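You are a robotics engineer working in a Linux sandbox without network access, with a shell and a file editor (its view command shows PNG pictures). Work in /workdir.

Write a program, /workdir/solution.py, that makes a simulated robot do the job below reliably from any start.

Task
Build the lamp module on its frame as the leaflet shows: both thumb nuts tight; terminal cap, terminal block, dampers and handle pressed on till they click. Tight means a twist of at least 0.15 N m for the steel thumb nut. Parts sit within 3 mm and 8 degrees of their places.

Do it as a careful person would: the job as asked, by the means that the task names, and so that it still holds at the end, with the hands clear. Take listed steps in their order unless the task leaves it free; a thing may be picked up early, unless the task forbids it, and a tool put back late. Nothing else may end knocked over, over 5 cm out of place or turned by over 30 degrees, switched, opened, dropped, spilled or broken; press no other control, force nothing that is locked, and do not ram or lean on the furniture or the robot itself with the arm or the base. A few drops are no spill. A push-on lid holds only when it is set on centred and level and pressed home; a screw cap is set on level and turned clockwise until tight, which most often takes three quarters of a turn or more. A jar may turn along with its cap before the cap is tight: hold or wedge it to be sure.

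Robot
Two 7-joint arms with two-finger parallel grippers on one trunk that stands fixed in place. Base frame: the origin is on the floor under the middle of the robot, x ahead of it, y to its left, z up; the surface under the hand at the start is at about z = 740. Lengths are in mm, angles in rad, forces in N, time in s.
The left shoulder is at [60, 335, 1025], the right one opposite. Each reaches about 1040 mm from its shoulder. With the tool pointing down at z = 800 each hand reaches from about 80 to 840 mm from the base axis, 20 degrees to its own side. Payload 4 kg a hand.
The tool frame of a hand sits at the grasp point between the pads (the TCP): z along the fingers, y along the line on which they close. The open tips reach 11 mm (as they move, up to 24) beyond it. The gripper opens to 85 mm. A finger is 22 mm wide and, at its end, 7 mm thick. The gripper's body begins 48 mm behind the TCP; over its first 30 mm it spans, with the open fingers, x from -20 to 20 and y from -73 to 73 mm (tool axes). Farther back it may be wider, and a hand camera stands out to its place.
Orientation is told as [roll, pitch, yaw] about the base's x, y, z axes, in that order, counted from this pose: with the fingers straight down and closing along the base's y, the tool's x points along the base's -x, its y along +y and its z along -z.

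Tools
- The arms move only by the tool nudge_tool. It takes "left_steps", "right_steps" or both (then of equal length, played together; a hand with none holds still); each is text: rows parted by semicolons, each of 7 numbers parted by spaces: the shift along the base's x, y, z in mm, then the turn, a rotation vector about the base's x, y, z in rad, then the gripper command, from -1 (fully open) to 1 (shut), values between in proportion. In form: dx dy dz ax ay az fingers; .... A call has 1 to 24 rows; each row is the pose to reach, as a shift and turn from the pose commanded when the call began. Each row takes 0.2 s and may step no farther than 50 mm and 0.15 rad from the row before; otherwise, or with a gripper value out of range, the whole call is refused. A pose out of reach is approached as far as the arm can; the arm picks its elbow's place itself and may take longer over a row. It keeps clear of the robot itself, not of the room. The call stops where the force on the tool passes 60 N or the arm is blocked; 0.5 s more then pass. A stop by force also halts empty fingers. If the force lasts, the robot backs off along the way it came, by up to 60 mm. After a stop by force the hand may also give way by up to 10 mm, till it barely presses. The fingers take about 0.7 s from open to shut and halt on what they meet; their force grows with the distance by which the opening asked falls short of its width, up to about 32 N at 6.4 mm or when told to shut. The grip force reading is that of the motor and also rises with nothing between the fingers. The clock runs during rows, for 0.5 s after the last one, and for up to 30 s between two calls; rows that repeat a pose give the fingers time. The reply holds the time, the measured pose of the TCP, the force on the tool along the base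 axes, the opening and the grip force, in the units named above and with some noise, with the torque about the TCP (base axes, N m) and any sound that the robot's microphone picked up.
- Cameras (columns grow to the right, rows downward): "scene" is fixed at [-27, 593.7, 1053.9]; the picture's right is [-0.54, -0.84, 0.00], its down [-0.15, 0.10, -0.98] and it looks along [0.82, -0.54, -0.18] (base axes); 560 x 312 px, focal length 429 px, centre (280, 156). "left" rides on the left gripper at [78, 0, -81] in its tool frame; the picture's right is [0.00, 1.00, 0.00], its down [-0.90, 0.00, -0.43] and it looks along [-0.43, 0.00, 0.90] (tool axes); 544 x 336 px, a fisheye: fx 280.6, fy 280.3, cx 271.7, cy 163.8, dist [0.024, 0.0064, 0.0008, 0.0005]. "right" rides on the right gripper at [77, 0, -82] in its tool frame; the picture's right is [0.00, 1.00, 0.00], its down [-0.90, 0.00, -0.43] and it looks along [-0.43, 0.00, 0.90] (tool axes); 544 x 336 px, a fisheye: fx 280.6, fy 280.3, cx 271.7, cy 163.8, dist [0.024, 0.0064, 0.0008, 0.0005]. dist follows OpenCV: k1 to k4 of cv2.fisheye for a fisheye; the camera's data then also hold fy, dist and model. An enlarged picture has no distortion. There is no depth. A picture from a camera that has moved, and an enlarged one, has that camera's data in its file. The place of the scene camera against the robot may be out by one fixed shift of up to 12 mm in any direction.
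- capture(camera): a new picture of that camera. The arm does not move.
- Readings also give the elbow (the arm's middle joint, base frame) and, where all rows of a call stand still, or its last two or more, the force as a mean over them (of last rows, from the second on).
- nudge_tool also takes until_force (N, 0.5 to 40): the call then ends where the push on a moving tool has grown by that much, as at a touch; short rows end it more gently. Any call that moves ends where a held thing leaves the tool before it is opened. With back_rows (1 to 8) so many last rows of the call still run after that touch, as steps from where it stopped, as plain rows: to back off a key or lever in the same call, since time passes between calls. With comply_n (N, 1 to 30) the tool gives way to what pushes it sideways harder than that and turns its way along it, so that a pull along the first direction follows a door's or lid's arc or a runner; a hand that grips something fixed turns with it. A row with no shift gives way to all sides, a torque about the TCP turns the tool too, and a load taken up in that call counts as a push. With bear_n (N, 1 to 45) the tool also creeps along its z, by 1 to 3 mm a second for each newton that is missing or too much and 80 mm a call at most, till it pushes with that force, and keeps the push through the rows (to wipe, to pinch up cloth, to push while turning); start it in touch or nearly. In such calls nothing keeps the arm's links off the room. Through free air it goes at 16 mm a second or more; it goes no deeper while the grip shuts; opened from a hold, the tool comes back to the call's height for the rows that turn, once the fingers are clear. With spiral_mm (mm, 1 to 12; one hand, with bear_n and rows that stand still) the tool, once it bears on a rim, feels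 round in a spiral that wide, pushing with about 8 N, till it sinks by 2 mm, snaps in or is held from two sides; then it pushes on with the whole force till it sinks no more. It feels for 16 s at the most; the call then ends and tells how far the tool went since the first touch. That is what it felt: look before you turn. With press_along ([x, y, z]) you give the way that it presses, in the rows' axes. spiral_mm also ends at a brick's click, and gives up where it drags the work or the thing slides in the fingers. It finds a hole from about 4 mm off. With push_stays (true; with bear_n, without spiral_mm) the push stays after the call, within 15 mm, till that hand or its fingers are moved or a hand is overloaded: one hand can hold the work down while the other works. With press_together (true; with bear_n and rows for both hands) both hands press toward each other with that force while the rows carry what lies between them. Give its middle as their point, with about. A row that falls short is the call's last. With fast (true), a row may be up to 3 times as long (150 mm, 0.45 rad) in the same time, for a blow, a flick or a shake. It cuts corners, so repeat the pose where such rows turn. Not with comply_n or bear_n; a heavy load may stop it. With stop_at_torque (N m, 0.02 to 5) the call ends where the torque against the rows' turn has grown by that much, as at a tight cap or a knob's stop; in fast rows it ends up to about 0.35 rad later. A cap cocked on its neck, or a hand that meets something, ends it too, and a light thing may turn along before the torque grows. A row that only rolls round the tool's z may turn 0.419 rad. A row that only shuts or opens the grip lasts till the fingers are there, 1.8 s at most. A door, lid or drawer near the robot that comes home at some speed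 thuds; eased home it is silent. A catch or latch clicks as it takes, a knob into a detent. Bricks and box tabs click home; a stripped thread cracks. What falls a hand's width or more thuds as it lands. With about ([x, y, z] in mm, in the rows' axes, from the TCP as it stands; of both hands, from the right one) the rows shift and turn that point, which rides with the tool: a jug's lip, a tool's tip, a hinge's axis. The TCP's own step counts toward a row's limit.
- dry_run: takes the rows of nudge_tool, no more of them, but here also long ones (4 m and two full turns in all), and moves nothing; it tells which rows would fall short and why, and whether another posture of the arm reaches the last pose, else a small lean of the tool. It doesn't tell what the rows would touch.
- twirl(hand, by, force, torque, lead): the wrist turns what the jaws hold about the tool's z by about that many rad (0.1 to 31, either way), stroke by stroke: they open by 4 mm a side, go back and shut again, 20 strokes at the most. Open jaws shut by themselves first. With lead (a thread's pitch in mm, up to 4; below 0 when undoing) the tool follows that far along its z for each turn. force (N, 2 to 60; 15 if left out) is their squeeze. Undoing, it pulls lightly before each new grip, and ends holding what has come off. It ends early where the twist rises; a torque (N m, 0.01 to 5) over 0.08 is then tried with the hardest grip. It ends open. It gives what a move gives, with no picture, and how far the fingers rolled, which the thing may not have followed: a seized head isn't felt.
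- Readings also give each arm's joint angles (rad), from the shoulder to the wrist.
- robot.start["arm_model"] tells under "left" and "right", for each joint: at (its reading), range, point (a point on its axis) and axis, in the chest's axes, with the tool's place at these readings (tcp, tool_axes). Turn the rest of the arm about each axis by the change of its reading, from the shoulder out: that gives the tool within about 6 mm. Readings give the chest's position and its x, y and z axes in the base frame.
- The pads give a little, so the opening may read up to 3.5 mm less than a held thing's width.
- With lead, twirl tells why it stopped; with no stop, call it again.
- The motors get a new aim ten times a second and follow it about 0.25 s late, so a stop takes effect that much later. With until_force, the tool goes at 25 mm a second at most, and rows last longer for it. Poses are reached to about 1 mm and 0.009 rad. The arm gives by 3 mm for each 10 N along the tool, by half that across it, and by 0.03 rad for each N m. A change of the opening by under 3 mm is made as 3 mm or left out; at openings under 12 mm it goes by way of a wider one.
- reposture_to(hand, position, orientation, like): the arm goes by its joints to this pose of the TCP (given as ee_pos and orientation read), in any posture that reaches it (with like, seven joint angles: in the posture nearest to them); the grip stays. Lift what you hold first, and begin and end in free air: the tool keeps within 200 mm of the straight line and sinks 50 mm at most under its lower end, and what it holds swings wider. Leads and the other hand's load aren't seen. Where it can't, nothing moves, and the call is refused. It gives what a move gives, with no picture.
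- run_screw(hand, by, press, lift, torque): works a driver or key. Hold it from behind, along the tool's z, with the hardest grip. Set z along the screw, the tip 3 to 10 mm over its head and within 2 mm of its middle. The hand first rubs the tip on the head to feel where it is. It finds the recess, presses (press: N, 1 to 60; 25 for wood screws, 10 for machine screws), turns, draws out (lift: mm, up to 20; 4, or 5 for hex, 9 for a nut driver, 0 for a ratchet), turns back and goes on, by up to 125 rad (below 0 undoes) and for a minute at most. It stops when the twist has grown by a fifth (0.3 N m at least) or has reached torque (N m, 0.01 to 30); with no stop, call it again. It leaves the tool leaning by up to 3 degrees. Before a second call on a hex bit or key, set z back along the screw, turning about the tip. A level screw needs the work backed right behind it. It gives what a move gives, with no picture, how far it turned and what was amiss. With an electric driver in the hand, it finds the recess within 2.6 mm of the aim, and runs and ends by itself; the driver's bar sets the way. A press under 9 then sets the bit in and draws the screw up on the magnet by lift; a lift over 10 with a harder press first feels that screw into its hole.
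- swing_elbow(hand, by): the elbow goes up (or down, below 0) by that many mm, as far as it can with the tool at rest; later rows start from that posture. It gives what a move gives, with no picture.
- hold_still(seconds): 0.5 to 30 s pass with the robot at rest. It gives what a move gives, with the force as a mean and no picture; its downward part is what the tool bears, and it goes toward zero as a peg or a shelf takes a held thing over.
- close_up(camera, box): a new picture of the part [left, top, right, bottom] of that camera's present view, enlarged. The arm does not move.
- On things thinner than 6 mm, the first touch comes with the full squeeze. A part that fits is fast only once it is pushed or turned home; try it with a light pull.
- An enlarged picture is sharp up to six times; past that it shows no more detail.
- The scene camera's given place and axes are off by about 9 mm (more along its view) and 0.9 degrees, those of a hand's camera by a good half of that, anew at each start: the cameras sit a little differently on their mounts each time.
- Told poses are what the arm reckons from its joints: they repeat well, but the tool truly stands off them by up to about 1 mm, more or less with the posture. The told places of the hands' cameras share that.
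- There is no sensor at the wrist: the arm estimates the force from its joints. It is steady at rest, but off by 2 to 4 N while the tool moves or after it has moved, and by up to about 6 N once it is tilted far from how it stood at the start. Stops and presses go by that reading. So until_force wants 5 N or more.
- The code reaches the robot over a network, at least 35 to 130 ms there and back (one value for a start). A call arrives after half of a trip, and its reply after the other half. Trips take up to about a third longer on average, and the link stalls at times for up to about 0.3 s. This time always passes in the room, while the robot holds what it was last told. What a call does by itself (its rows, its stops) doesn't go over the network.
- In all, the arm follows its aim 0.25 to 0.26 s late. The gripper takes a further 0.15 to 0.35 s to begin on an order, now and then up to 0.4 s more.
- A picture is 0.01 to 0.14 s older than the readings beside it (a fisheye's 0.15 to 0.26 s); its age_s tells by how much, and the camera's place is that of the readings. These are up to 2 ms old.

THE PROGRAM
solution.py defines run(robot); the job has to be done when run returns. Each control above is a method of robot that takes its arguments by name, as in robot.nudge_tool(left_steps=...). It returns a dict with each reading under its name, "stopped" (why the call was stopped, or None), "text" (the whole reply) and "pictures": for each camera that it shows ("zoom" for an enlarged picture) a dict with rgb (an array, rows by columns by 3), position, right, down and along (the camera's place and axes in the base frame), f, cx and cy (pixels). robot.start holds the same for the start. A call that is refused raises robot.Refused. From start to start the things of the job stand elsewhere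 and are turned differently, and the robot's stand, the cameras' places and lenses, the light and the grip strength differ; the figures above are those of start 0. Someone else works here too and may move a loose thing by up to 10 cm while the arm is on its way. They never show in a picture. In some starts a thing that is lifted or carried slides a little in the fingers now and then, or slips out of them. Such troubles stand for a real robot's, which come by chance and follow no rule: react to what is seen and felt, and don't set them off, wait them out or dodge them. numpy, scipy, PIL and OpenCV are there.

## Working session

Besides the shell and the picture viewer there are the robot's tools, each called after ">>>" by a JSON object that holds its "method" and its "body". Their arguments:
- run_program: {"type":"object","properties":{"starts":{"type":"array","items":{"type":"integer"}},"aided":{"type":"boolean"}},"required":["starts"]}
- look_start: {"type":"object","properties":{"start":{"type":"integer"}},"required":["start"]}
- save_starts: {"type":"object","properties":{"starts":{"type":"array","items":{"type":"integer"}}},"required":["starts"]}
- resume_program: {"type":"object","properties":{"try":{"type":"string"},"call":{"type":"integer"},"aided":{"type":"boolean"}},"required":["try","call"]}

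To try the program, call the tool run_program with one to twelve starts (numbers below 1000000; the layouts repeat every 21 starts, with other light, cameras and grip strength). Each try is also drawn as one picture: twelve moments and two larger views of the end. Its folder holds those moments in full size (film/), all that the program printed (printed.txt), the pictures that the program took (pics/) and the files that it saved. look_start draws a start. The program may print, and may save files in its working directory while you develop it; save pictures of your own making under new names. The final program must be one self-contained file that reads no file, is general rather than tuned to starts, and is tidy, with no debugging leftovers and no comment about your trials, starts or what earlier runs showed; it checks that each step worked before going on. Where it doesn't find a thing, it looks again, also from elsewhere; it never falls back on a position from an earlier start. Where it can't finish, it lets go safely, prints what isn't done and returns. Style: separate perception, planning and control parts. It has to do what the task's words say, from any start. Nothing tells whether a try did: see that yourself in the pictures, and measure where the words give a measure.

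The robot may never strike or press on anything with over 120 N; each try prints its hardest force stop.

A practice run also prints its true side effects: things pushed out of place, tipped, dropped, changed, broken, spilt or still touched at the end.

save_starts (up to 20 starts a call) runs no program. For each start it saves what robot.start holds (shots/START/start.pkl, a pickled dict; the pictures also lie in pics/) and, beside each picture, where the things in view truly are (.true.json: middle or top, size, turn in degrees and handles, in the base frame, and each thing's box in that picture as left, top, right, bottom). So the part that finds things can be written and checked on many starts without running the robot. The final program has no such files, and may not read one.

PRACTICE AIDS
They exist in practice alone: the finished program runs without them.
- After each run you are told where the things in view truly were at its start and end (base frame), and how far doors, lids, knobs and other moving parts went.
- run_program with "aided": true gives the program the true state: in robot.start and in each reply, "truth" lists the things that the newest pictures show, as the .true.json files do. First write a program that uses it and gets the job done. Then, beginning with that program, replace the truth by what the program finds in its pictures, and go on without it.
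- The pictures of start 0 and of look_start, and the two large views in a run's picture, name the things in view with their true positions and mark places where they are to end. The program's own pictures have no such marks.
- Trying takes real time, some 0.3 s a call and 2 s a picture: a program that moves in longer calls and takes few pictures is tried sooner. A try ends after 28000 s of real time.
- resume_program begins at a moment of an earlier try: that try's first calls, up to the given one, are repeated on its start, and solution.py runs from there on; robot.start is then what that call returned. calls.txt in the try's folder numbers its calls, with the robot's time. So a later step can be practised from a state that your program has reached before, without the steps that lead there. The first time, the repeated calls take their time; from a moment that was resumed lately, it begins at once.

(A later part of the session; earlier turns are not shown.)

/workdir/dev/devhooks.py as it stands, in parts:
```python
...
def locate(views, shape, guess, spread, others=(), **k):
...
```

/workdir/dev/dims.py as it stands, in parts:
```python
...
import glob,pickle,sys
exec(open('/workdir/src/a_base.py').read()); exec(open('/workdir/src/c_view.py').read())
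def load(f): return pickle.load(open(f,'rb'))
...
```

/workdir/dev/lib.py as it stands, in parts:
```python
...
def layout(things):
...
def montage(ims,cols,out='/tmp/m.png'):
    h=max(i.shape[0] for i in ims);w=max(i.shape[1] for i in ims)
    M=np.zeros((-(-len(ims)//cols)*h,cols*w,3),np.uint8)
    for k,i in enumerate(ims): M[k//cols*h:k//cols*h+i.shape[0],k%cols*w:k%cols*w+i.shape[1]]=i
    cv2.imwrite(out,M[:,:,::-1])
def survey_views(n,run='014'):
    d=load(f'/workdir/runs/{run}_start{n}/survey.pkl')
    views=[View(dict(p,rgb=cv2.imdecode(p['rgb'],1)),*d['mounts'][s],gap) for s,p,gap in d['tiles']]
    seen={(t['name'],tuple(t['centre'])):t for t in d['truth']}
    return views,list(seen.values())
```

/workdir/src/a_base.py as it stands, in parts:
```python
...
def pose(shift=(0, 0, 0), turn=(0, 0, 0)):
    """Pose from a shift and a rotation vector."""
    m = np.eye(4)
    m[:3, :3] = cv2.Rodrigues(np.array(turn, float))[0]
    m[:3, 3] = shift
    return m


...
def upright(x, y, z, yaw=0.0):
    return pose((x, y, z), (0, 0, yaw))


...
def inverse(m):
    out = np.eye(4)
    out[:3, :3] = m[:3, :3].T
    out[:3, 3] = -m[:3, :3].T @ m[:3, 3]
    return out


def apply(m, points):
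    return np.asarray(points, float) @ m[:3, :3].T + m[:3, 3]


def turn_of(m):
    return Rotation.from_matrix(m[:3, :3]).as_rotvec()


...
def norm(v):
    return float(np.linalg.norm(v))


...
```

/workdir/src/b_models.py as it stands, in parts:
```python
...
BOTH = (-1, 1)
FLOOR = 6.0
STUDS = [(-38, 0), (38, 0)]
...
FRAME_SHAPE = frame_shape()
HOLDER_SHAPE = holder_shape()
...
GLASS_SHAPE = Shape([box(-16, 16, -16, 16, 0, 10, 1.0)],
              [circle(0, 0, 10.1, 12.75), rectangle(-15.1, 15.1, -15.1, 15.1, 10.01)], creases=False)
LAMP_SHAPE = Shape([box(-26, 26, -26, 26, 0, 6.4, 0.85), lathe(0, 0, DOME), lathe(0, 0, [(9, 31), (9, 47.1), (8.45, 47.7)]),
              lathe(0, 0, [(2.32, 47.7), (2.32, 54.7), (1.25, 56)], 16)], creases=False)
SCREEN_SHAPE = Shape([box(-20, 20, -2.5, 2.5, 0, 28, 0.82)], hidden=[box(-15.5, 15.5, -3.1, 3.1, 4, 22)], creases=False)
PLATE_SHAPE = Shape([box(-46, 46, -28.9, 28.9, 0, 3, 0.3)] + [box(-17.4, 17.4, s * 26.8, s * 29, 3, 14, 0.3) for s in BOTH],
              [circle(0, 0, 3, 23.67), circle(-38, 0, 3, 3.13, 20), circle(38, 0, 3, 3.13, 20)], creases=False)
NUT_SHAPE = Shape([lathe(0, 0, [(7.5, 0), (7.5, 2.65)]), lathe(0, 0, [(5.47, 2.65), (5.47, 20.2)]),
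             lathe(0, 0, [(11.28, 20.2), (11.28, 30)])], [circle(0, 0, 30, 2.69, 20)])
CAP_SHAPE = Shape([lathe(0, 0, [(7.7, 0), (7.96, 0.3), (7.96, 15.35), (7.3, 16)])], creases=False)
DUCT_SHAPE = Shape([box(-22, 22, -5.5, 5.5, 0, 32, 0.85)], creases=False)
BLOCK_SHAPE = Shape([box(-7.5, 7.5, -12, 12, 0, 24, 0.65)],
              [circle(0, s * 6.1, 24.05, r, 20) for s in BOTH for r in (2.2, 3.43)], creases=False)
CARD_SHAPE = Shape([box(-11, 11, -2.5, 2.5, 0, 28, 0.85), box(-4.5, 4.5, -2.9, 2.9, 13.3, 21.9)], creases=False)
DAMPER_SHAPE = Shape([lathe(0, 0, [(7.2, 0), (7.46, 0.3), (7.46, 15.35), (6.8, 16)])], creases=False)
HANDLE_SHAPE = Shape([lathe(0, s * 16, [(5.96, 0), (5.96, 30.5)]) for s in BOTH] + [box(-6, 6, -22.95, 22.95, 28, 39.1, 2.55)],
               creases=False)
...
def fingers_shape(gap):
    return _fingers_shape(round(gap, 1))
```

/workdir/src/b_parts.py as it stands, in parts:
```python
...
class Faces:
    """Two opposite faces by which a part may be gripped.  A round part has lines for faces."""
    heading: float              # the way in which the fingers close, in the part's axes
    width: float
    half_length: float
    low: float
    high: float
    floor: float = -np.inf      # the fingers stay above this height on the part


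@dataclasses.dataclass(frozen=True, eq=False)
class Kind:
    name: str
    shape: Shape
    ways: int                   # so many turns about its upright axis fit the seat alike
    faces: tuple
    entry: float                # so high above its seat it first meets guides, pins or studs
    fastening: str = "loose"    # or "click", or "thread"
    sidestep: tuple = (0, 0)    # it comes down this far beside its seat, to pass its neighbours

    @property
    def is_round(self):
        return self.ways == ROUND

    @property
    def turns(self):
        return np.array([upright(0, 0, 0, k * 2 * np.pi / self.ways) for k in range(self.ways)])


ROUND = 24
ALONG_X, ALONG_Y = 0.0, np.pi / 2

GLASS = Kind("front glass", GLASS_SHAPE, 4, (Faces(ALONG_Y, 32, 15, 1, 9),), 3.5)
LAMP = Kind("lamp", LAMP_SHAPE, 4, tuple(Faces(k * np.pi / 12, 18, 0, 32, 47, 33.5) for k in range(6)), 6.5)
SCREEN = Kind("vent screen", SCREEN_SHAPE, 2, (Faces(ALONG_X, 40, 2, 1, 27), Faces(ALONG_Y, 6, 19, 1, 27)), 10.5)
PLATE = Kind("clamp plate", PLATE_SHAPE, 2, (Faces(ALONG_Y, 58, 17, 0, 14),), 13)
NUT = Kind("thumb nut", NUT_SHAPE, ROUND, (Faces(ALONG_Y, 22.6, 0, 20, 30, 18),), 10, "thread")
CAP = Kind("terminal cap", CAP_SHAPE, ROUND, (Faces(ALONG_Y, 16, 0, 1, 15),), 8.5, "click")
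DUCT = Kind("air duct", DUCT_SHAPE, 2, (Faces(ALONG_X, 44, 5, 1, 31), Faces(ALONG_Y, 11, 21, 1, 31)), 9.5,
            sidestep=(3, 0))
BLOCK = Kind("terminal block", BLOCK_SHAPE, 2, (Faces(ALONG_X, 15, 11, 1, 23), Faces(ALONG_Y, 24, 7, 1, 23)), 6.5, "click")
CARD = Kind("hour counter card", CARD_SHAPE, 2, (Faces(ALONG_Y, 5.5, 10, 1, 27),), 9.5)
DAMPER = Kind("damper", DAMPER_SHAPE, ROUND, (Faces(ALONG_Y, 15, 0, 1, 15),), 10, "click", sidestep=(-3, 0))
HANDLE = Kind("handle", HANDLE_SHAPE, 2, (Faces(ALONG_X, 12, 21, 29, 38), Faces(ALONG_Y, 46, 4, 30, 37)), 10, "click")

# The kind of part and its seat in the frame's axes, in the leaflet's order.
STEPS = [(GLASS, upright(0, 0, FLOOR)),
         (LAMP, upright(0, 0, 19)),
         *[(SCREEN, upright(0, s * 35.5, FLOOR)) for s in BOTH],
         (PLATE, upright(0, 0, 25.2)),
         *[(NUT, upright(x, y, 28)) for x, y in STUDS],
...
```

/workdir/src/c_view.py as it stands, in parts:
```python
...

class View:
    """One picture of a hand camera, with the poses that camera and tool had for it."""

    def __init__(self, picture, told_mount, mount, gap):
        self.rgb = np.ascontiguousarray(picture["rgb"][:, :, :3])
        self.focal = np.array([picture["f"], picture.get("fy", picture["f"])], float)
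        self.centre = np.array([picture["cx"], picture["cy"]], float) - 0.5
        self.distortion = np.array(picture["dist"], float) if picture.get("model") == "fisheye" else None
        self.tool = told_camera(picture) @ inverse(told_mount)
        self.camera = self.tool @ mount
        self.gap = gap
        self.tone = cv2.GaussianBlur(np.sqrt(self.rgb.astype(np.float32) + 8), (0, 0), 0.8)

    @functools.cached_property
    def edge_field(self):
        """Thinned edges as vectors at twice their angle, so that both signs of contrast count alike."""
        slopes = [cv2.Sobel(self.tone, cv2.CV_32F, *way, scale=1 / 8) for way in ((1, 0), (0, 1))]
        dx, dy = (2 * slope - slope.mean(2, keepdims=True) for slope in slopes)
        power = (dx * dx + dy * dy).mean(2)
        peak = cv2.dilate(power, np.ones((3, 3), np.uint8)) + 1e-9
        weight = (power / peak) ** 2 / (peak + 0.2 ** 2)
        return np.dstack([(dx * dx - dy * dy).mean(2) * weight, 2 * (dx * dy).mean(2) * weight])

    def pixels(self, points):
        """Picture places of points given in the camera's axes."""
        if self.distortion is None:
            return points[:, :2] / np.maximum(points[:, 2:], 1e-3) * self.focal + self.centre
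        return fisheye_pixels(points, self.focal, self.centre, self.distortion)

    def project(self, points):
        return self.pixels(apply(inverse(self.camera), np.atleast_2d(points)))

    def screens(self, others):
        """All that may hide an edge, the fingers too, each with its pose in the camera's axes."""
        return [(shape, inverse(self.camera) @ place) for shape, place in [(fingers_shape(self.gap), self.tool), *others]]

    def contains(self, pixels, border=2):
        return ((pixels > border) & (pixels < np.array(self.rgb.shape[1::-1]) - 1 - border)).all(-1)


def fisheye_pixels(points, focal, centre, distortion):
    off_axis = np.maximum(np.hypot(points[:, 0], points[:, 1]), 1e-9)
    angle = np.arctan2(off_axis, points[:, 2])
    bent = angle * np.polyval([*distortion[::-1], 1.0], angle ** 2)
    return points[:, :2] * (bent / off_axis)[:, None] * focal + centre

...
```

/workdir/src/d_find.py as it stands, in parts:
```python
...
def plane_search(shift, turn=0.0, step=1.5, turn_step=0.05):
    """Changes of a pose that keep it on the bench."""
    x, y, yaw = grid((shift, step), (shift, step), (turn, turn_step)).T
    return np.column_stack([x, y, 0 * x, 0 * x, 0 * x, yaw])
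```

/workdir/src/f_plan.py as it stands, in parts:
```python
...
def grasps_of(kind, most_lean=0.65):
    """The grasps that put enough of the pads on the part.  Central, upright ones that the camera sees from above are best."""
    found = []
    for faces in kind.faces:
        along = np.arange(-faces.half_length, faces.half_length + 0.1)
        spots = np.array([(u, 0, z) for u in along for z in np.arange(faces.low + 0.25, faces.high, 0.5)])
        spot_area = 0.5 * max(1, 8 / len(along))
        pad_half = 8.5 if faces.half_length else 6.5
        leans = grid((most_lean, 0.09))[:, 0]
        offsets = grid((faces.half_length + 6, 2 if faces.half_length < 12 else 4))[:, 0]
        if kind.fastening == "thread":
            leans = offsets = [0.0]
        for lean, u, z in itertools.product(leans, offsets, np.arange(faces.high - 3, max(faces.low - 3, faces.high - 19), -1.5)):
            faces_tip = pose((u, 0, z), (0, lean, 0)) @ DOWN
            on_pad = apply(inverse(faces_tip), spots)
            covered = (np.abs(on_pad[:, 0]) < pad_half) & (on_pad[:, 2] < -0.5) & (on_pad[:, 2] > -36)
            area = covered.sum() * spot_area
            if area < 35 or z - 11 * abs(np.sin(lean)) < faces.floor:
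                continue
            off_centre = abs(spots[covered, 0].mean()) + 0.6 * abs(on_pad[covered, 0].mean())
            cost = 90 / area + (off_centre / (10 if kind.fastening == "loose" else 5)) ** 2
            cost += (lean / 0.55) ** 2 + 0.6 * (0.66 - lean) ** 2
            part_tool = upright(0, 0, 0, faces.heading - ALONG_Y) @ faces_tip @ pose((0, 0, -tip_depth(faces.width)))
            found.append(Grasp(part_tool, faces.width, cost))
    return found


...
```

```bash
cd /workdir && cat > /tmp/a.py <<'EOF'
exec(open('/workdir/dev/lib.py').read())
import collections
D=collections.defaultdict(list); T=[]
ims=[]
for n in [0,1,2,3,4,5,6,7,14,15]:
    views,things=survey_views(n); frame,holder,parts=layout(things)
    ims.append(cv2.resize(views[4 if n%2 else 7].rgb,(400,400),interpolation=cv2.INTER_AREA))
    for v in views:
        L=np.log(cv2.GaussianBlur(v.rgb.astype(np.float32),(0,0),1)+4)
        f=np.dstack([L[...,0]-L[...,1],L[...,2]-L[...,1],L.mean(2)])
        m=np.linalg.norm(f[...,:2]-[-.33,-.2],axis=2)<.2
        t=np.median(f[m],0); T.append([*t,*f[m].std(0),m.mean()])
        for k,p,sh in [(k.name,p,k.shape) for k,p in parts]+[('frame',frame,FRAME_SHAPE),('holder',holder,HOLDER_SHAPE)]:
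            M=np.zeros(m.shape,np.uint8)
            px=v.project(apply(p,sh.points))
            if px.min()<5 or px[:,0].max()>539 or px[:,1].max()>430: continue
            for b in sh.bodies: cv2.fillConvexPoly(M,cv2.convexHull(v.project(apply(p,b)).round().astype(np.int32)),1)
            M=cv2.erode(M,np.ones((5,5),np.uint8))>0
            if M.sum()>10: D[k].append(np.percentile(f[M]-t,[15,50,85],axis=0).T.ravel())
np.set_printoptions(precision=2,suppress=True,linewidth=200)
T=np.array(T); print(T.min(0),T.max(0),sep='\n')
for k,v in D.items(): v=np.array(v); print('%-18s'%k,len(v),np.median(v,0),'med range',v[:,1::3].min(0),v[:,1::3].max(0))
montage(ims,5)
EOF
python3 /tmp/a.py
```

```text
[-0.37 -0.26  4.49  0.02  0.01  0.07  0.46]
[-0.25 -0.18  4.9   0.04  0.02  0.23  0.88]
damper             52 [-0.23 -0.18 -0.17  0.7   0.74  0.75 -0.73 -0.23 -0.21] med range [-0.23  0.72 -0.31] [-0.16  0.76 -0.17]
handle             14 [ 1.23  1.31  1.42  0.07  0.14  0.16 -0.56 -0.35 -0.26] med range [ 1.1   0.08 -0.61] [ 1.48  0.17 -0.19]
vent screen        43 [ 0.51  0.54  0.56 -0.87 -0.66 -0.47 -0.56 -0.37 -0.11] med range [ 0.5  -0.92 -0.79] [ 0.57 -0.35  0.27]
air duct           18 [ 0.3   0.31  0.32  0.19  0.2   0.21 -0.28  0.14  0.17] med range [0.31 0.19 0.1 ] [0.32 0.2  0.17]
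hour counter card  20 [-0.3   0.02  0.26 -0.23 -0.07  0.02 -0.67 -0.49 -0.22] med range [-0.4  -0.29 -0.66] [ 0.12 -0.01 -0.23]
terminal block     32 [ 0.3   0.36  0.43 -0.11  0.02  0.05 -0.11  0.34  0.53] med range [ 0.34 -0.02  0.03] [0.37 0.04 0.48]
holder             13 [ 0.32  0.34  0.36  0.09  0.13  0.15 -0.28  0.16  0.42] med range [0.34 0.13 0.15] [0.35 0.14 0.19]
front glass        26 [0.31 0.44 0.54 0.18 0.4  0.55 0.33 0.36 0.5 ] med range [0.32 0.19 0.26] [0.53 0.5  0.77]
thumb nut          30 [0.29 0.31 0.31 0.17 0.18 0.19 0.36 0.6  0.66] med range [0.22 0.06 0.06] [0.35 0.22 0.75]
terminal cap       31 [ 1.02  1.07  1.08 -0.57 -0.53 -0.48 -0.76 -0.15 -0.13] med range [ 1.03 -0.58 -0.22] [ 1.11 -0.4  -0.04]
frame              10 [ 0.31  0.32  0.34  0.18  0.2   0.22 -0.88 -0.65 -0.53] med range [ 0.32  0.19 -0.68] [ 0.33  0.2  -0.64]
clamp plate        15 [ 0.    0.31  0.33 -0.    0.16  0.19 -0.09  0.38  0.63] med range [0.26 0.09 0.06] [0.33 0.18 0.51]
lamp               23 [ 0.05  0.26  0.31  0.1   0.19  0.23 -0.28  0.05  0.35] med range [ 0.25  0.16 -0.  ] [0.28 0.19 0.14]
```

View /tmp/m.png

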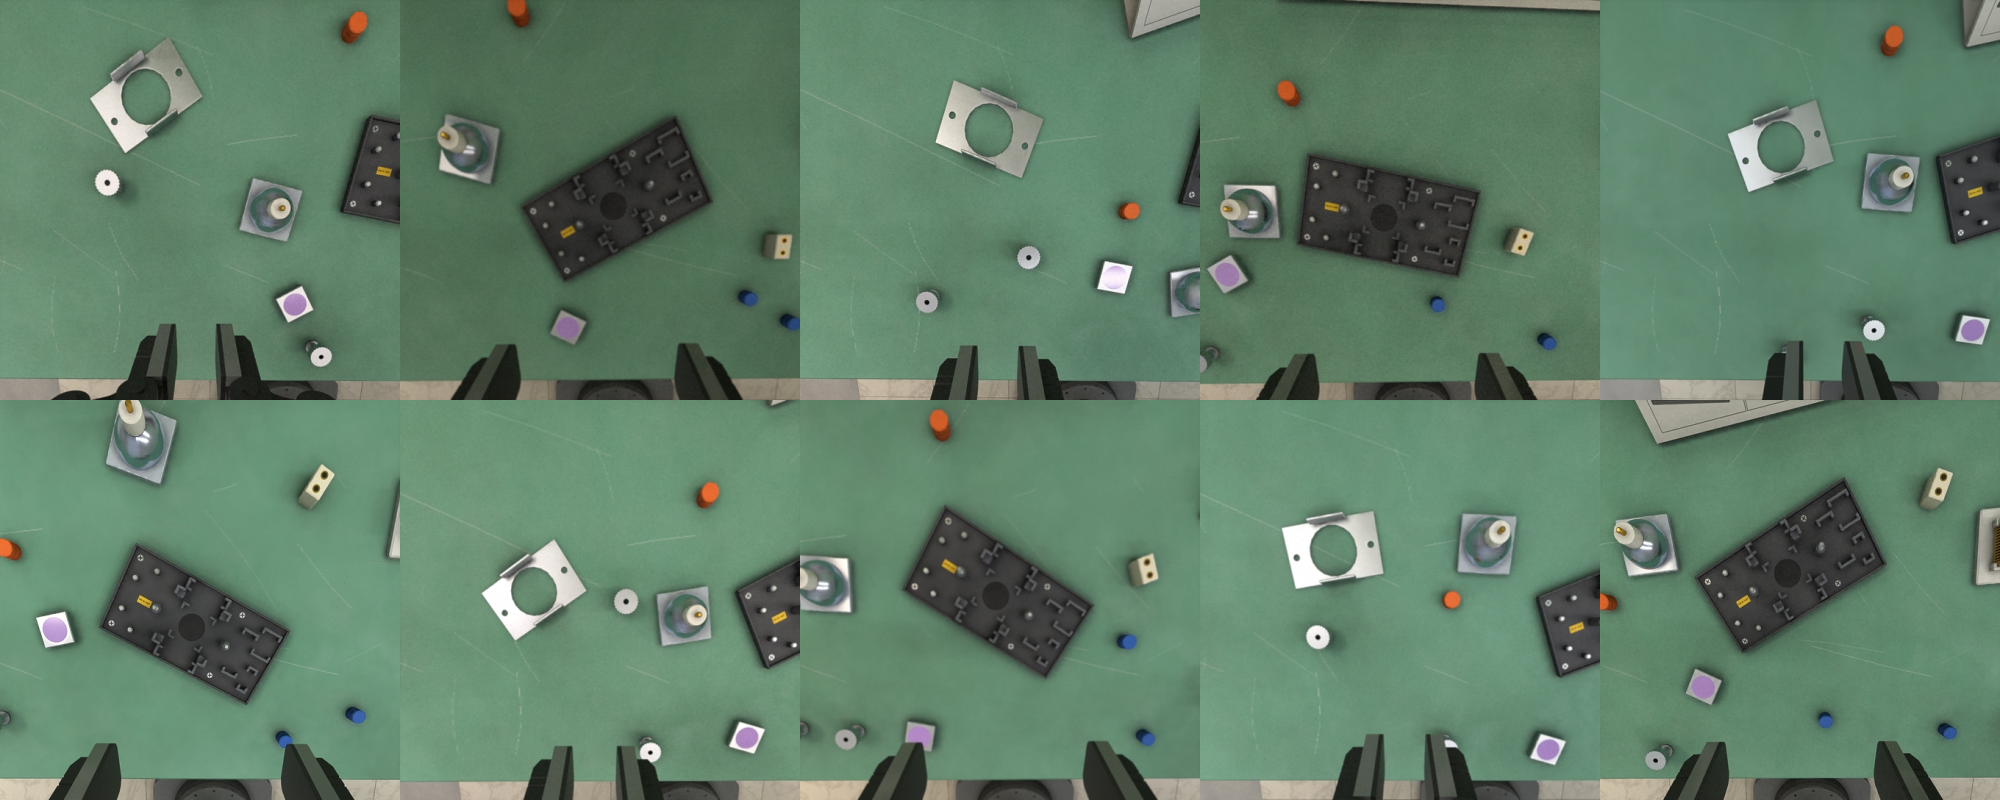

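```bash
cd /workdir && python3 - <<'EOF'
import re
s=open('src/b_parts.py').read()
s=s.replace('''    floor: float = -np.inf      # the fingers stay above this height on the part
''','''    floor: float = -np.inf      # the fingers stay above this height on the part
    middle: tuple = (0, 0)
''')
old=s[s.index('@dataclasses.dataclass(frozen=True, eq=False)'):]
new='''@dataclasses.dataclass(frozen=True, eq=False)
class Kind:
    name: str
    shape: Shape
    colours: tuple
    ways: int                   # so many turns about its upright axis fit the seat alike
    faces: tuple = ()
    entry: float = 0.0          # so high above its seat it first meets guides, pins or studs
    fastening: str = "loose"    # or "click", or "thread"
    sidestep: tuple = (0, 0)    # it comes down this far beside its seat, to pass its neighbours

    @property
    def is_round(self):
        return self.ways == ROUND

    @property
    def height(self):
        return self.shape.points[:, 2].max()

    @property
    def turns(self):
        return np.array([upright(0, 0, 0, k * 2 * np.pi / self.ways) for k in range(self.ways)])


ROUND = 24
ALONG_X, ALONG_Y = 0.0, np.pi / 2
PALE = ("grey", "cream", "lilac")

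FRAME = Kind("frame", FRAME_SHAPE, ("black",), 1, (Faces(ALONG_Y, 58.2, 4, 17, 25.5, 18, (-25, 0)),))
HOLDER = Kind("parts holder", HOLDER_SHAPE, PALE, 2)
GLASS = Kind("front glass", GLASS_SHAPE, PALE, 4, (Faces(ALONG_Y, 32, 15, 1, 9),), 3.5)
LAMP = Kind("lamp", LAMP_SHAPE, PALE, 4, tuple(Faces(k * np.pi / 12, 18, 0, 32, 47, 33.5) for k in range(6)), 6.5)
SCREEN = Kind("vent screen", SCREEN_SHAPE, ("yellow",), 2,
              (Faces(ALONG_X, 40, 2, 1, 27), Faces(ALONG_Y, 6, 19, 1, 27)), 10.5)
PLATE = Kind("clamp plate", PLATE_SHAPE, PALE, 2, (Faces(ALONG_Y, 58, 17, 0, 14),), 12.5)
NUT = Kind("thumb nut", NUT_SHAPE, PALE, ROUND, (Faces(ALONG_Y, 22.6, 0, 20, 30, 18),), 10, "thread")
CAP = Kind("terminal cap", CAP_SHAPE, ("orange",), ROUND, (Faces(ALONG_Y, 16, 0, 1, 15),), 8.5, "click")
DUCT = Kind("air duct", DUCT_SHAPE, ("grey",), 2,
            (Faces(ALONG_X, 44, 5, 1, 31), Faces(ALONG_Y, 11, 21, 1, 31)), 9.5, sidestep=(3, 0))
BLOCK = Kind("terminal block", BLOCK_SHAPE, ("cream", "yellow"), 2,
             (Faces(ALONG_X, 15, 11, 1, 23), Faces(ALONG_Y, 24, 7, 1, 23)), 6.5, "click")
CARD = Kind("hour counter card", CARD_SHAPE, ("green", "black"), 2, (Faces(ALONG_Y, 5.5, 10, 1, 27),), 9.5)
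DAMPER = Kind("damper", DAMPER_SHAPE, ("blue",), ROUND, (Faces(ALONG_Y, 15, 0, 1, 15),), 10, "click", sidestep=(-3, 0))
HANDLE = Kind("handle", HANDLE_SHAPE, ("red",), 2, (Faces(ALONG_X, 12, 21, 29, 38), Faces(ALONG_Y, 46, 4, 30, 37)), 10, "click")

# The kind of part and its seat in the frame's axes, in the leaflet's order.
STEPS = [(GLASS, upright(0, 0, FLOOR)),
         (LAMP, upright(0, 0, 19.7)),
         *[(SCREEN, upright(0, s * 35.5, FLOOR)) for s in BOTH],
         (PLATE, upright(0, 0, 25.7)),
         *[(NUT, upright(x, y, 28.3)) for x, y in STUDS],
         (CAP, upright(0, 0, 67.6)),
         (DUCT, upright(56, 0, FLOOR, np.pi / 2)),
         (BLOCK, upright(76, 20, FLOOR)),
         (CARD, upright(76, -20, FLOOR, np.pi / 2)),
         *[(DAMPER, upright(-54, s * 31, FLOOR)) for s in BOTH],
         (HANDLE, upright(-70, 0, FLOOR))]

# Where the flat parts wait, in the holder's axes.
SLOTS = [(kind, upright(x, 0, 8, np.pi / 2)) for kind, x in ((SCREEN, -55), (SCREEN, -20), (DUCT, 17), (CARD, 54.5))]


@dataclasses.dataclass(eq=False)
class Thing:
    kind: Kind
    place: np.ndarray

    @property
    def points(self):
        return apply(self.place, self.kind.shape.points)

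    @property
    def middle(self):
        return (self.points.min(0) + self.points.max(0)) / 2

    @property
    def solid(self):
        return self.kind.shape, self.place
'''
open('src/b_parts.py','w').write(s.replace(old,new))

s=open('src/c_view.py').read()
s=s.replace('''class View:
''','''# Colours as log(R/G), log(B/G) and log brightness, each less that of the bench top.
COLOURS = {"bench": (0, 0, 0), "black": (0.32, 0.2, -0.7), "grey": (0.31, 0.19, 0.1), "cream": (0.36, 0, 0.25),
           "lilac": (0.52, 0.5, 0.35), "blue": (-0.18, 0.74, -0.3), "red": (1.3, 0.13, -0.4),
           "orange": (1.06, -0.52, -0.3), "yellow": (0.54, -0.66, -0.3), "green": (-0.36, -0.22, -0.45)}
BENCH_TINT = (-0.31, -0.22)


class View:
''',1)
s=s.replace('''    def pixels(self, points):
''','''    @functools.cached_property
    def colours(self):
        """Each pixel's number in COLOURS; -1 on the fingers."""
        level = np.log(cv2.GaussianBlur(self.rgb.astype(np.float32), (0, 0), 1.0) + 4)
        tints = np.dstack([level[..., 0] - level[..., 1], level[..., 2] - level[..., 1], level.mean(2)])
        on_bench = np.linalg.norm(tints[..., :2] - BENCH_TINT, axis=2) < 0.2
        tints -= np.median(tints[on_bench], 0) if on_bench.mean() > 0.03 else (*BENCH_TINT, 4.7)
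        numbers = np.argmin([(((tints - colour) * (1, 1, 0.35)) ** 2).sum(2) for colour in COLOURS.values()], 0)
        fingers = self.cover([apply(self.tool, body) for body in fingers_shape(self.gap).bodies], 9)
        return np.where(fingers, -1, numbers)

    def mask(self, colours):
        return np.isin(self.colours, [list(COLOURS).index(name) for name in colours])

    def outline(self, points):
        return cv2.convexHull(np.clip(self.project(points), -4000, 4000).astype(np.float32))[:, 0]

    def cover(self, bodies, margin=0):
        """The pixels that these convex bodies cover."""
        covered = np.zeros(self.rgb.shape[:2], np.uint8)
        for body in bodies:
            cv2.fillConvexPoly(covered, self.outline(body).round().astype(np.int32), 1)
        return cv2.dilate(covered, np.ones((2 * margin + 1,) * 2, np.uint8)) > 0

    def at_height(self, pixels, height):
        """The points at that height which these pixels of an enlarged picture show."""
        rays = np.column_stack([(np.atleast_2d(pixels) - self.centre) / self.focal, np.ones(len(np.atleast_2d(pixels)))])
        rays = rays @ self.camera[:3, :3].T
        return self.camera[:3, 3] + rays * (height - self.camera[2, 3]) / rays[:, 2:]

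    def pixels(self, points):
''',1)
open('src/c_view.py','w').write(s)
s=open('src/f_plan.py').read()
s=s.replace("part_tool = upright(0, 0, 0, faces.heading - ALONG_Y)","part_tool = upright(*faces.middle, 0, faces.heading - ALONG_Y)")
open('src/f_plan.py','w').write(s)
EOF
cat > src/e_recognise.py <<'EOF'


# ======================================================================================================
# Perception: which thing stands where
# ======================================================================================================

def patches(view, colours):
    """Convex outlines of the patches of these colours that lie wholly in view, with bench top round them."""
    mask = cv2.morphologyEx(view.mask(colours).astype(np.uint8), cv2.MORPH_OPEN, np.ones((3, 3), np.uint8))
    mask = cv2.morphologyEx(mask, cv2.MORPH_CLOSE, np.ones((5, 5), np.uint8))
    for contour in cv2.findContours(mask, cv2.RETR_EXTERNAL, cv2.CHAIN_APPROX_NONE)[0]:
        if cv2.contourArea(contour) < 60 or not view.contains(contour[:, 0]).all():
            continue
        hull = cv2.convexHull(contour)
        rim = view.colours[cv2.polylines(np.zeros_like(mask), [hull], True, 1, 13)
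                           > cv2.fillConvexPoly(np.zeros_like(mask), hull, 1)]
        if (rim == 0).mean() > 0.35 and (rim < 0).mean() < 0.1:
            yield hull[:, 0].astype(np.float32)


def centroid(outline):
    moments = cv2.moments(outline)
    return np.array([moments["m10"], moments["m01"]]) / moments["m00"]


def lay_over(view, patch, points, place):
    """Shifts a pose level until the points' outline is centred on the patch.  Returns it with their overlap (0 to 1)."""
    outline = view.outline(apply(place, points))
    ends = view.at_height([centroid(outline), centroid(patch)], apply(place, points.mean(0))[2])
    outline = (outline + centroid(patch) - centroid(outline)).astype(np.float32)
    shared = cv2.intersectConvexConvex(outline, patch)[0]
    return pose(ends[1] - ends[0]) @ place, shared / (cv2.contourArea(outline) + cv2.contourArea(patch) - shared)


def outline_guesses(views, kind, table, rests):
    """Poses in which the kind's outline matches a patch of its colours, the best first."""
    points = kind.shape.points[ConvexHull(kind.shape.points).vertices]
    guesses = []
    for view in views:
        for patch in patches(view, kind.colours):
            spot = view.at_height(centroid(patch), table + 8)[0]
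            for rest in rests:
                stands = abs(rest[2, 2]) > 0.99
                yaws = [0.0] if stands and kind.is_round else np.arange(0, 2 * np.pi / (kind.ways if stands else 1), np.pi / 24)
                tried = [lay_over(view, patch, points, upright(*spot[:2], table, yaw) @ rest) for yaw in yaws]
                overlaps = np.array([overlap for _, overlap in tried])
                peaks = (overlaps >= np.roll(overlaps, 1)) & (overlaps >= np.roll(overlaps, -1))
                guesses += [tried[k] for k in np.flatnonzero(peaks & (overlaps > max(overlaps.max() - 0.08, 0.55)))]
    return sorted(guesses, key=lambda guess: -guess[1])


def alike(kind, a, b, within):
    """Whether two poses of a part are about the same."""
    return norm(a[:3, 3] - b[:3, 3]) < within and min(norm(turn_of(inverse(a) @ b @ way)) for way in kind.turns) < 0.3


def best_views(views, thing, count=2):
    """The views that show the thing whole, and most nearly from above."""
    def rating(view):
        pixels = view.project(thing.points)
        shown = view.contains(pixels)
        columns, rows = pixels[shown].astype(int).T
        return (view.colours[rows, columns] >= 0).sum() / len(pixels) - norm((view.camera[:2, 3] - thing.place[:2, 3])) / 1500

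    ranked = sorted(views, key=rating, reverse=True)
    return ranked[:1] + [view for view in ranked[1:count] if rating(view) > 0.75]


def sightings(views, kind, guesses, others=(), most=8):
    """Tries guessed poses against edges and colours.  Returns (score, thing), the best first."""
    found, tried = [], []
    for place, overlap in guesses:
        if len(tried) == most or any(alike(kind, place, earlier, 6) for earlier in tried):
            continue
        tried.append(place)
        near = best_views(views, Thing(kind, place))
        turn = 0.0 if kind.is_round and abs(place[2, 2]) > 0.99 else 0.1
        place, support = locate(near, kind.shape, place, [5, 5, 1, 0.003, 0.003, turn + 1e-4], others,
                                search=plane_search(4.5, turn), reach_mm=2.4)
        covered = near[0].cover([apply(place, body) for body in kind.shape.bodies]) & (near[0].colours >= 0)
        share = (near[0].mask(kind.colours) & covered).sum() / max(covered.sum(), 1)
        found.append((support * overlap * min(share / 0.3, 1), Thing(kind, place)))
    return sorted(found, key=lambda sighting: -sighting[0])
EOF
sed -i 's/^NAMES=.*/&/' dev/lib.py
cat > dev/r1.py <<'EOF'
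exec(open('/workdir/dev/lib.py').read())
for n in map(int,sys.argv[1:]):
    views,things=survey_views(n); frame,holder,parts=layout(things); parts+=[(FRAME,frame),(HOLDER,holder)]
    t0=time.time(); line=[]
    for kind in (FRAME,HOLDER,PLATE,LAMP,GLASS,NUT,BLOCK,CAP,DAMPER,HANDLE,SCREEN,DUCT,CARD):
        g=outline_guesses(views,kind,740,[np.eye(4)]); oth=()
        if kind in(SCREEN,DUCT,CARD):
            g=[(h@w@s,.85) for w in HOLDER.turns for k,s in SLOTS if k is kind]+g; oth=[(HOLDER_SHAPE,h)]
        S=sightings(views,kind,g,oth)
        if kind is HOLDER: h=S[0][1].place
        good={};bad=0
        for sc,th in S:
            m=[i for i,(k,p) in enumerate(parts) if k is kind and alike(kind,p,th.place,4)]
            if m: good.setdefault(m[0],(sc,norm(th.place[:2,3]-parts[m[0]][1][:2,3])))
            else: bad=max(bad,sc)
        line.append('%s %s/%.2f'%(kind.name.split()[-1][:4],','.join('%.2f(%.1f)'%v for v in good.values()),bad))
    print(n,'%.0fs'%(time.time()-t0),' '.join(line),flush=True)
EOF
(python3 dev/r1.py 0 1 2 3 4 > /tmp/o1 2>&1 & python3 dev/r1.py 5 6 7 14 15 > /tmp/o2 2>&1; wait; cat /tmp/o1 /tmp/o2)
```

```text
0 3s fram 0.67(0.8)/0.57 hold 0.91(0.6)/0.00 plat 0.82(0.5)/0.20 lamp 0.79(0.5)/0.00 glas 0.78(0.5)/0.21 nut 0.71(0.7),0.68(0.5)/0.39 bloc 0.71(1.3)/0.00 cap 0.89(0.8)/0.00 damp 0.89(0.5),0.87(0.7)/0.00 hand 0.77(1.0)/0.00 scre 0.67(1.3),0.66(1.0)/0.00 duct 0.62(0.5)/0.48 card 0.68(0.9)/0.00
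1 2s fram 0.63(0.5)/0.49 hold 0.87(0.3)/0.00 plat 0.75(0.8)/0.21 lamp 0.79(0.3)/0.00 glas 0.77(0.5)/0.17 nut 0.75(0.9),0.71(0.3)/0.41 bloc 0.79(0.6)/0.00 cap 0.87(0.2)/0.00 damp 0.91(0.5),0.91(0.3)/0.00 hand 0.81(0.5)/0.00 scre 0.68(0.5),0.62(0.3)/0.00 duct 0.62(0.8)/0.53 card 0.66(0.6)/0.00
2 2s fram 0.72(0.3)/0.57 hold 0.90(0.9)/0.00 plat 0.81(0.3)/0.00 lamp 0.79(0.4)/0.00 glas 0.71(0.4)/0.22 nut 0.80(0.4),0.66(0.4)/0.38 bloc 0.72(0.1)/0.00 cap 0.89(0.2)/0.00 damp 0.91(1.1),0.87(0.3)/0.00 hand 0.84(0.9)/0.00 scre 0.65(1.2),0.64(0.6)/0.00 duct 0.63(1.6)/0.51 card 0.66(0.8)/0.00
3 2s fram 0.66(1.1)/0.51 hold 0.89(1.0)/0.00 plat 0.79(0.9)/0.22 lamp 0.80(1.2)/0.00 glas 0.72(0.5)/0.22 nut 0.89(1.1),0.66(0.7)/0.33 bloc 0.70(0.3)/0.06 cap 0.89(0.9)/0.00 damp 0.88(0.3),0.83(0.1)/0.00 hand 0.79(0.3)/0.00 scre 0.66(0.6),0.59(0.5)/0.00 duct 0.70(0.2)/0.50 card 0.69(0.5)/0.00
4 2s fram 0.67(0.5)/0.50 hold 0.90(0.5)/0.00 plat 0.75(0.5)/0.22 lamp 0.76(0.8)/0.00 glas 0.79(0.3)/0.18 nut 0.92(0.3),0.67(0.9)/0.39 bloc 0.74(0.3)/0.07 cap 0.88(0.8)/0.00 damp 0.88(1.3),0.84(1.2)/0.00 hand 0.78(0.7)/0.00 scre 0.71(0.7),0.67(0.7)/0.00 duct /0.59 card 0.25(1.1)/0.01
5 3s fram 0.73(1.2)/0.53 hold 0.83(0.5)/0.00 plat 0.81(1.2)/0.00 lamp 0.72(0.3)/0.00 glas 0.75(0.3)/0.23 nut 0.94(0.6),0.85(0.4)/0.33 bloc 0.74(0.4)/0.00 cap 0.86(1.1)/0.00 damp 0.91(0.7),0.89(0.6)/0.00 hand 0.78(0.3)/0.00 scre 0.69(0.5),0.69(1.2)/0.00 duct 0.58(1.0)/0.56 card 0.65(0.1)/0.00
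6 3s fram 0.68(0.7)/0.52 hold 0.89(1.5)/0.00 plat 0.78(0.7)/0.21 lamp 0.77(1.5)/0.00 glas 0.76(0.9)/0.34 nut 0.78(1.1),0.76(1.4)/0.41 bloc 0.68(1.0)/0.00 cap 0.87(0.8)/0.00 damp 0.92(0.9),0.90(1.5)/0.00 hand 0.88(1.7)/0.00 scre 0.71(1.6),0.70(1.6)/0.00 duct 0.66(2.2)/0.47 card /0.63
7 2s fram 0.65(1.0)/0.48 hold 0.85(0.5)/0.00 plat 0.75(0.8)/0.20 lamp 0.75(1.2)/0.00 glas 0.76(0.7)/0.21 nut 0.87(0.8),0.65(0.6)/0.38 bloc 0.75(0.8)/0.02 cap 0.88(1.4)/0.00 damp 0.87(0.8),0.87(0.7)/0.00 hand 0.77(0.7)/0.00 scre 0.68(0.2),0.64(0.7)/0.00 duct 0.63(0.9)/0.27 card 0.63(1.2)/0.00
14 2s fram 0.69(1.5)/0.49 hold 0.88(0.4)/0.00 plat 0.76(0.9)/0.22 lamp 0.77(0.7)/0.00 glas 0.77(1.2)/0.21 nut 0.79(1.5),0.66(1.6)/0.34 bloc 0.75(0.7)/0.04 cap 0.86(0.8)/0.00 damp 0.90(0.2),0.88(0.9)/0.00 hand 0.79(0.3)/0.00 scre 0.71(1.1),0.70(1.0)/0.00 duct 0.60(0.4)/0.46 card 0.70(0.5)/0.00
15 2s fram 0.73(1.1)/0.54 hold 0.85(0.7)/0.00 plat 0.85(1.4)/0.23 lamp 0.79(0.8)/0.00 glas 0.73(0.5)/0.23 nut 0.74(1.4),0.71(1.5)/0.35 bloc 0.75(0.7)/0.01 cap 0.88(0.8)/0.00 damp 0.91(1.0),0.89(0.8)/0.00 hand 0.85(0.8)/0.00 scre 0.70(0.3),0.69(0.6)/0.00 duct 0.55(1.6)/0.45 card /0.59
```

```bash
cd /workdir && cat > /tmp/a.py <<'EOF'
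exec(open('/workdir/dev/lib.py').read())
ims=[]
for n in (4,6,15):
    views,things=survey_views(n); frame,holder,parts=layout(things); print([k.name for k,p in parts if k in (DUCT,CARD,SCREEN)])
    h=sightings(views,HOLDER,outline_guesses(views,HOLDER,740,[np.eye(4)]))[0][1]
    v=best_views(views,h)[0]; im=v.rgb.copy()
    for kind in (SCREEN,DUCT,CARD):
        for sc,th in sightings(views,kind,[(h.place@w@s,.85) for w in HOLDER.turns for k,s in SLOTS if k is kind],[h.solid])[:2 if kind is SCREEN else 1]:
            print(kind.name,round(sc,2),(inverse(h.place)@th.place)[:3,3].round(1),[(inverse(h.place)@p)[:3,3].round(1) for k,p in parts if k is kind])
            cv2.polylines(im,[v.outline(th.points).round().astype(np.int32)],True,(255,0,0))
    c=v.project(h.middle)[0].astype(int); ims.append(cv2.resize(im[max(c[1]-90,0):c[1]+90,max(c[0]-130,0):c[0]+130],None,fx=2,fy=2))
montage(ims,3)
EOF
python3 /tmp/a.py
```

```text
['vent screen', 'vent screen', 'air duct', 'hour counter card']
vent screen 0.71 [54.9  0.2  7.9] [array([55.1, -0.5,  9.1]), array([20.6, -0.1,  9.1])]
vent screen 0.67 [19.9  0.   7.9] [array([55.1, -0.5,  9.1]), array([20.6, -0.1,  9.1])]
air duct 0.59 [-18.3   4.1   7.9] [array([-17.9,  -0.4,   9.1])]
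hour counter card 0.25 [-55.5  -0.5   8. ] [array([-54.4,  -0.3,   9.1])]
['vent screen', 'vent screen', 'air duct', 'hour counter card']
vent screen 0.71 [20.1  0.   8. ] [array([53.8, -1. ,  8. ]), array([18.8, -0.9,  8. ])]
vent screen 0.7 [54.9  0.2  8.3] [array([53.8, -1. ,  8. ]), array([18.8, -0.9,  8. ])]
air duct 0.66 [-18.5   1.2   8. ] [array([-19.2,  -0.8,   8. ])]
hour counter card 0.63 [-55.3   4.5   7.9] [array([-56.2,  -0.8,   8.1])]
['vent screen', 'vent screen', 'air duct', 'hour counter card']
vent screen 0.7 [20.2 -0.1  7.9] [array([55.5,  0.6,  7.4]), array([20.3,  0.2,  7.4])]
vent screen 0.69 [55.   0.2  7.9] [array([55.5,  0.6,  7.4]), array([20.3,  0.2,  7.4])]
air duct 0.55 [-19.2   0.8   8. ] [array([-17.8,  -0. ,   7.4])]
hour counter card 0.59 [-50.8  -1.9   7.8] [array([-54.8,   0.7,   7.4])]
```

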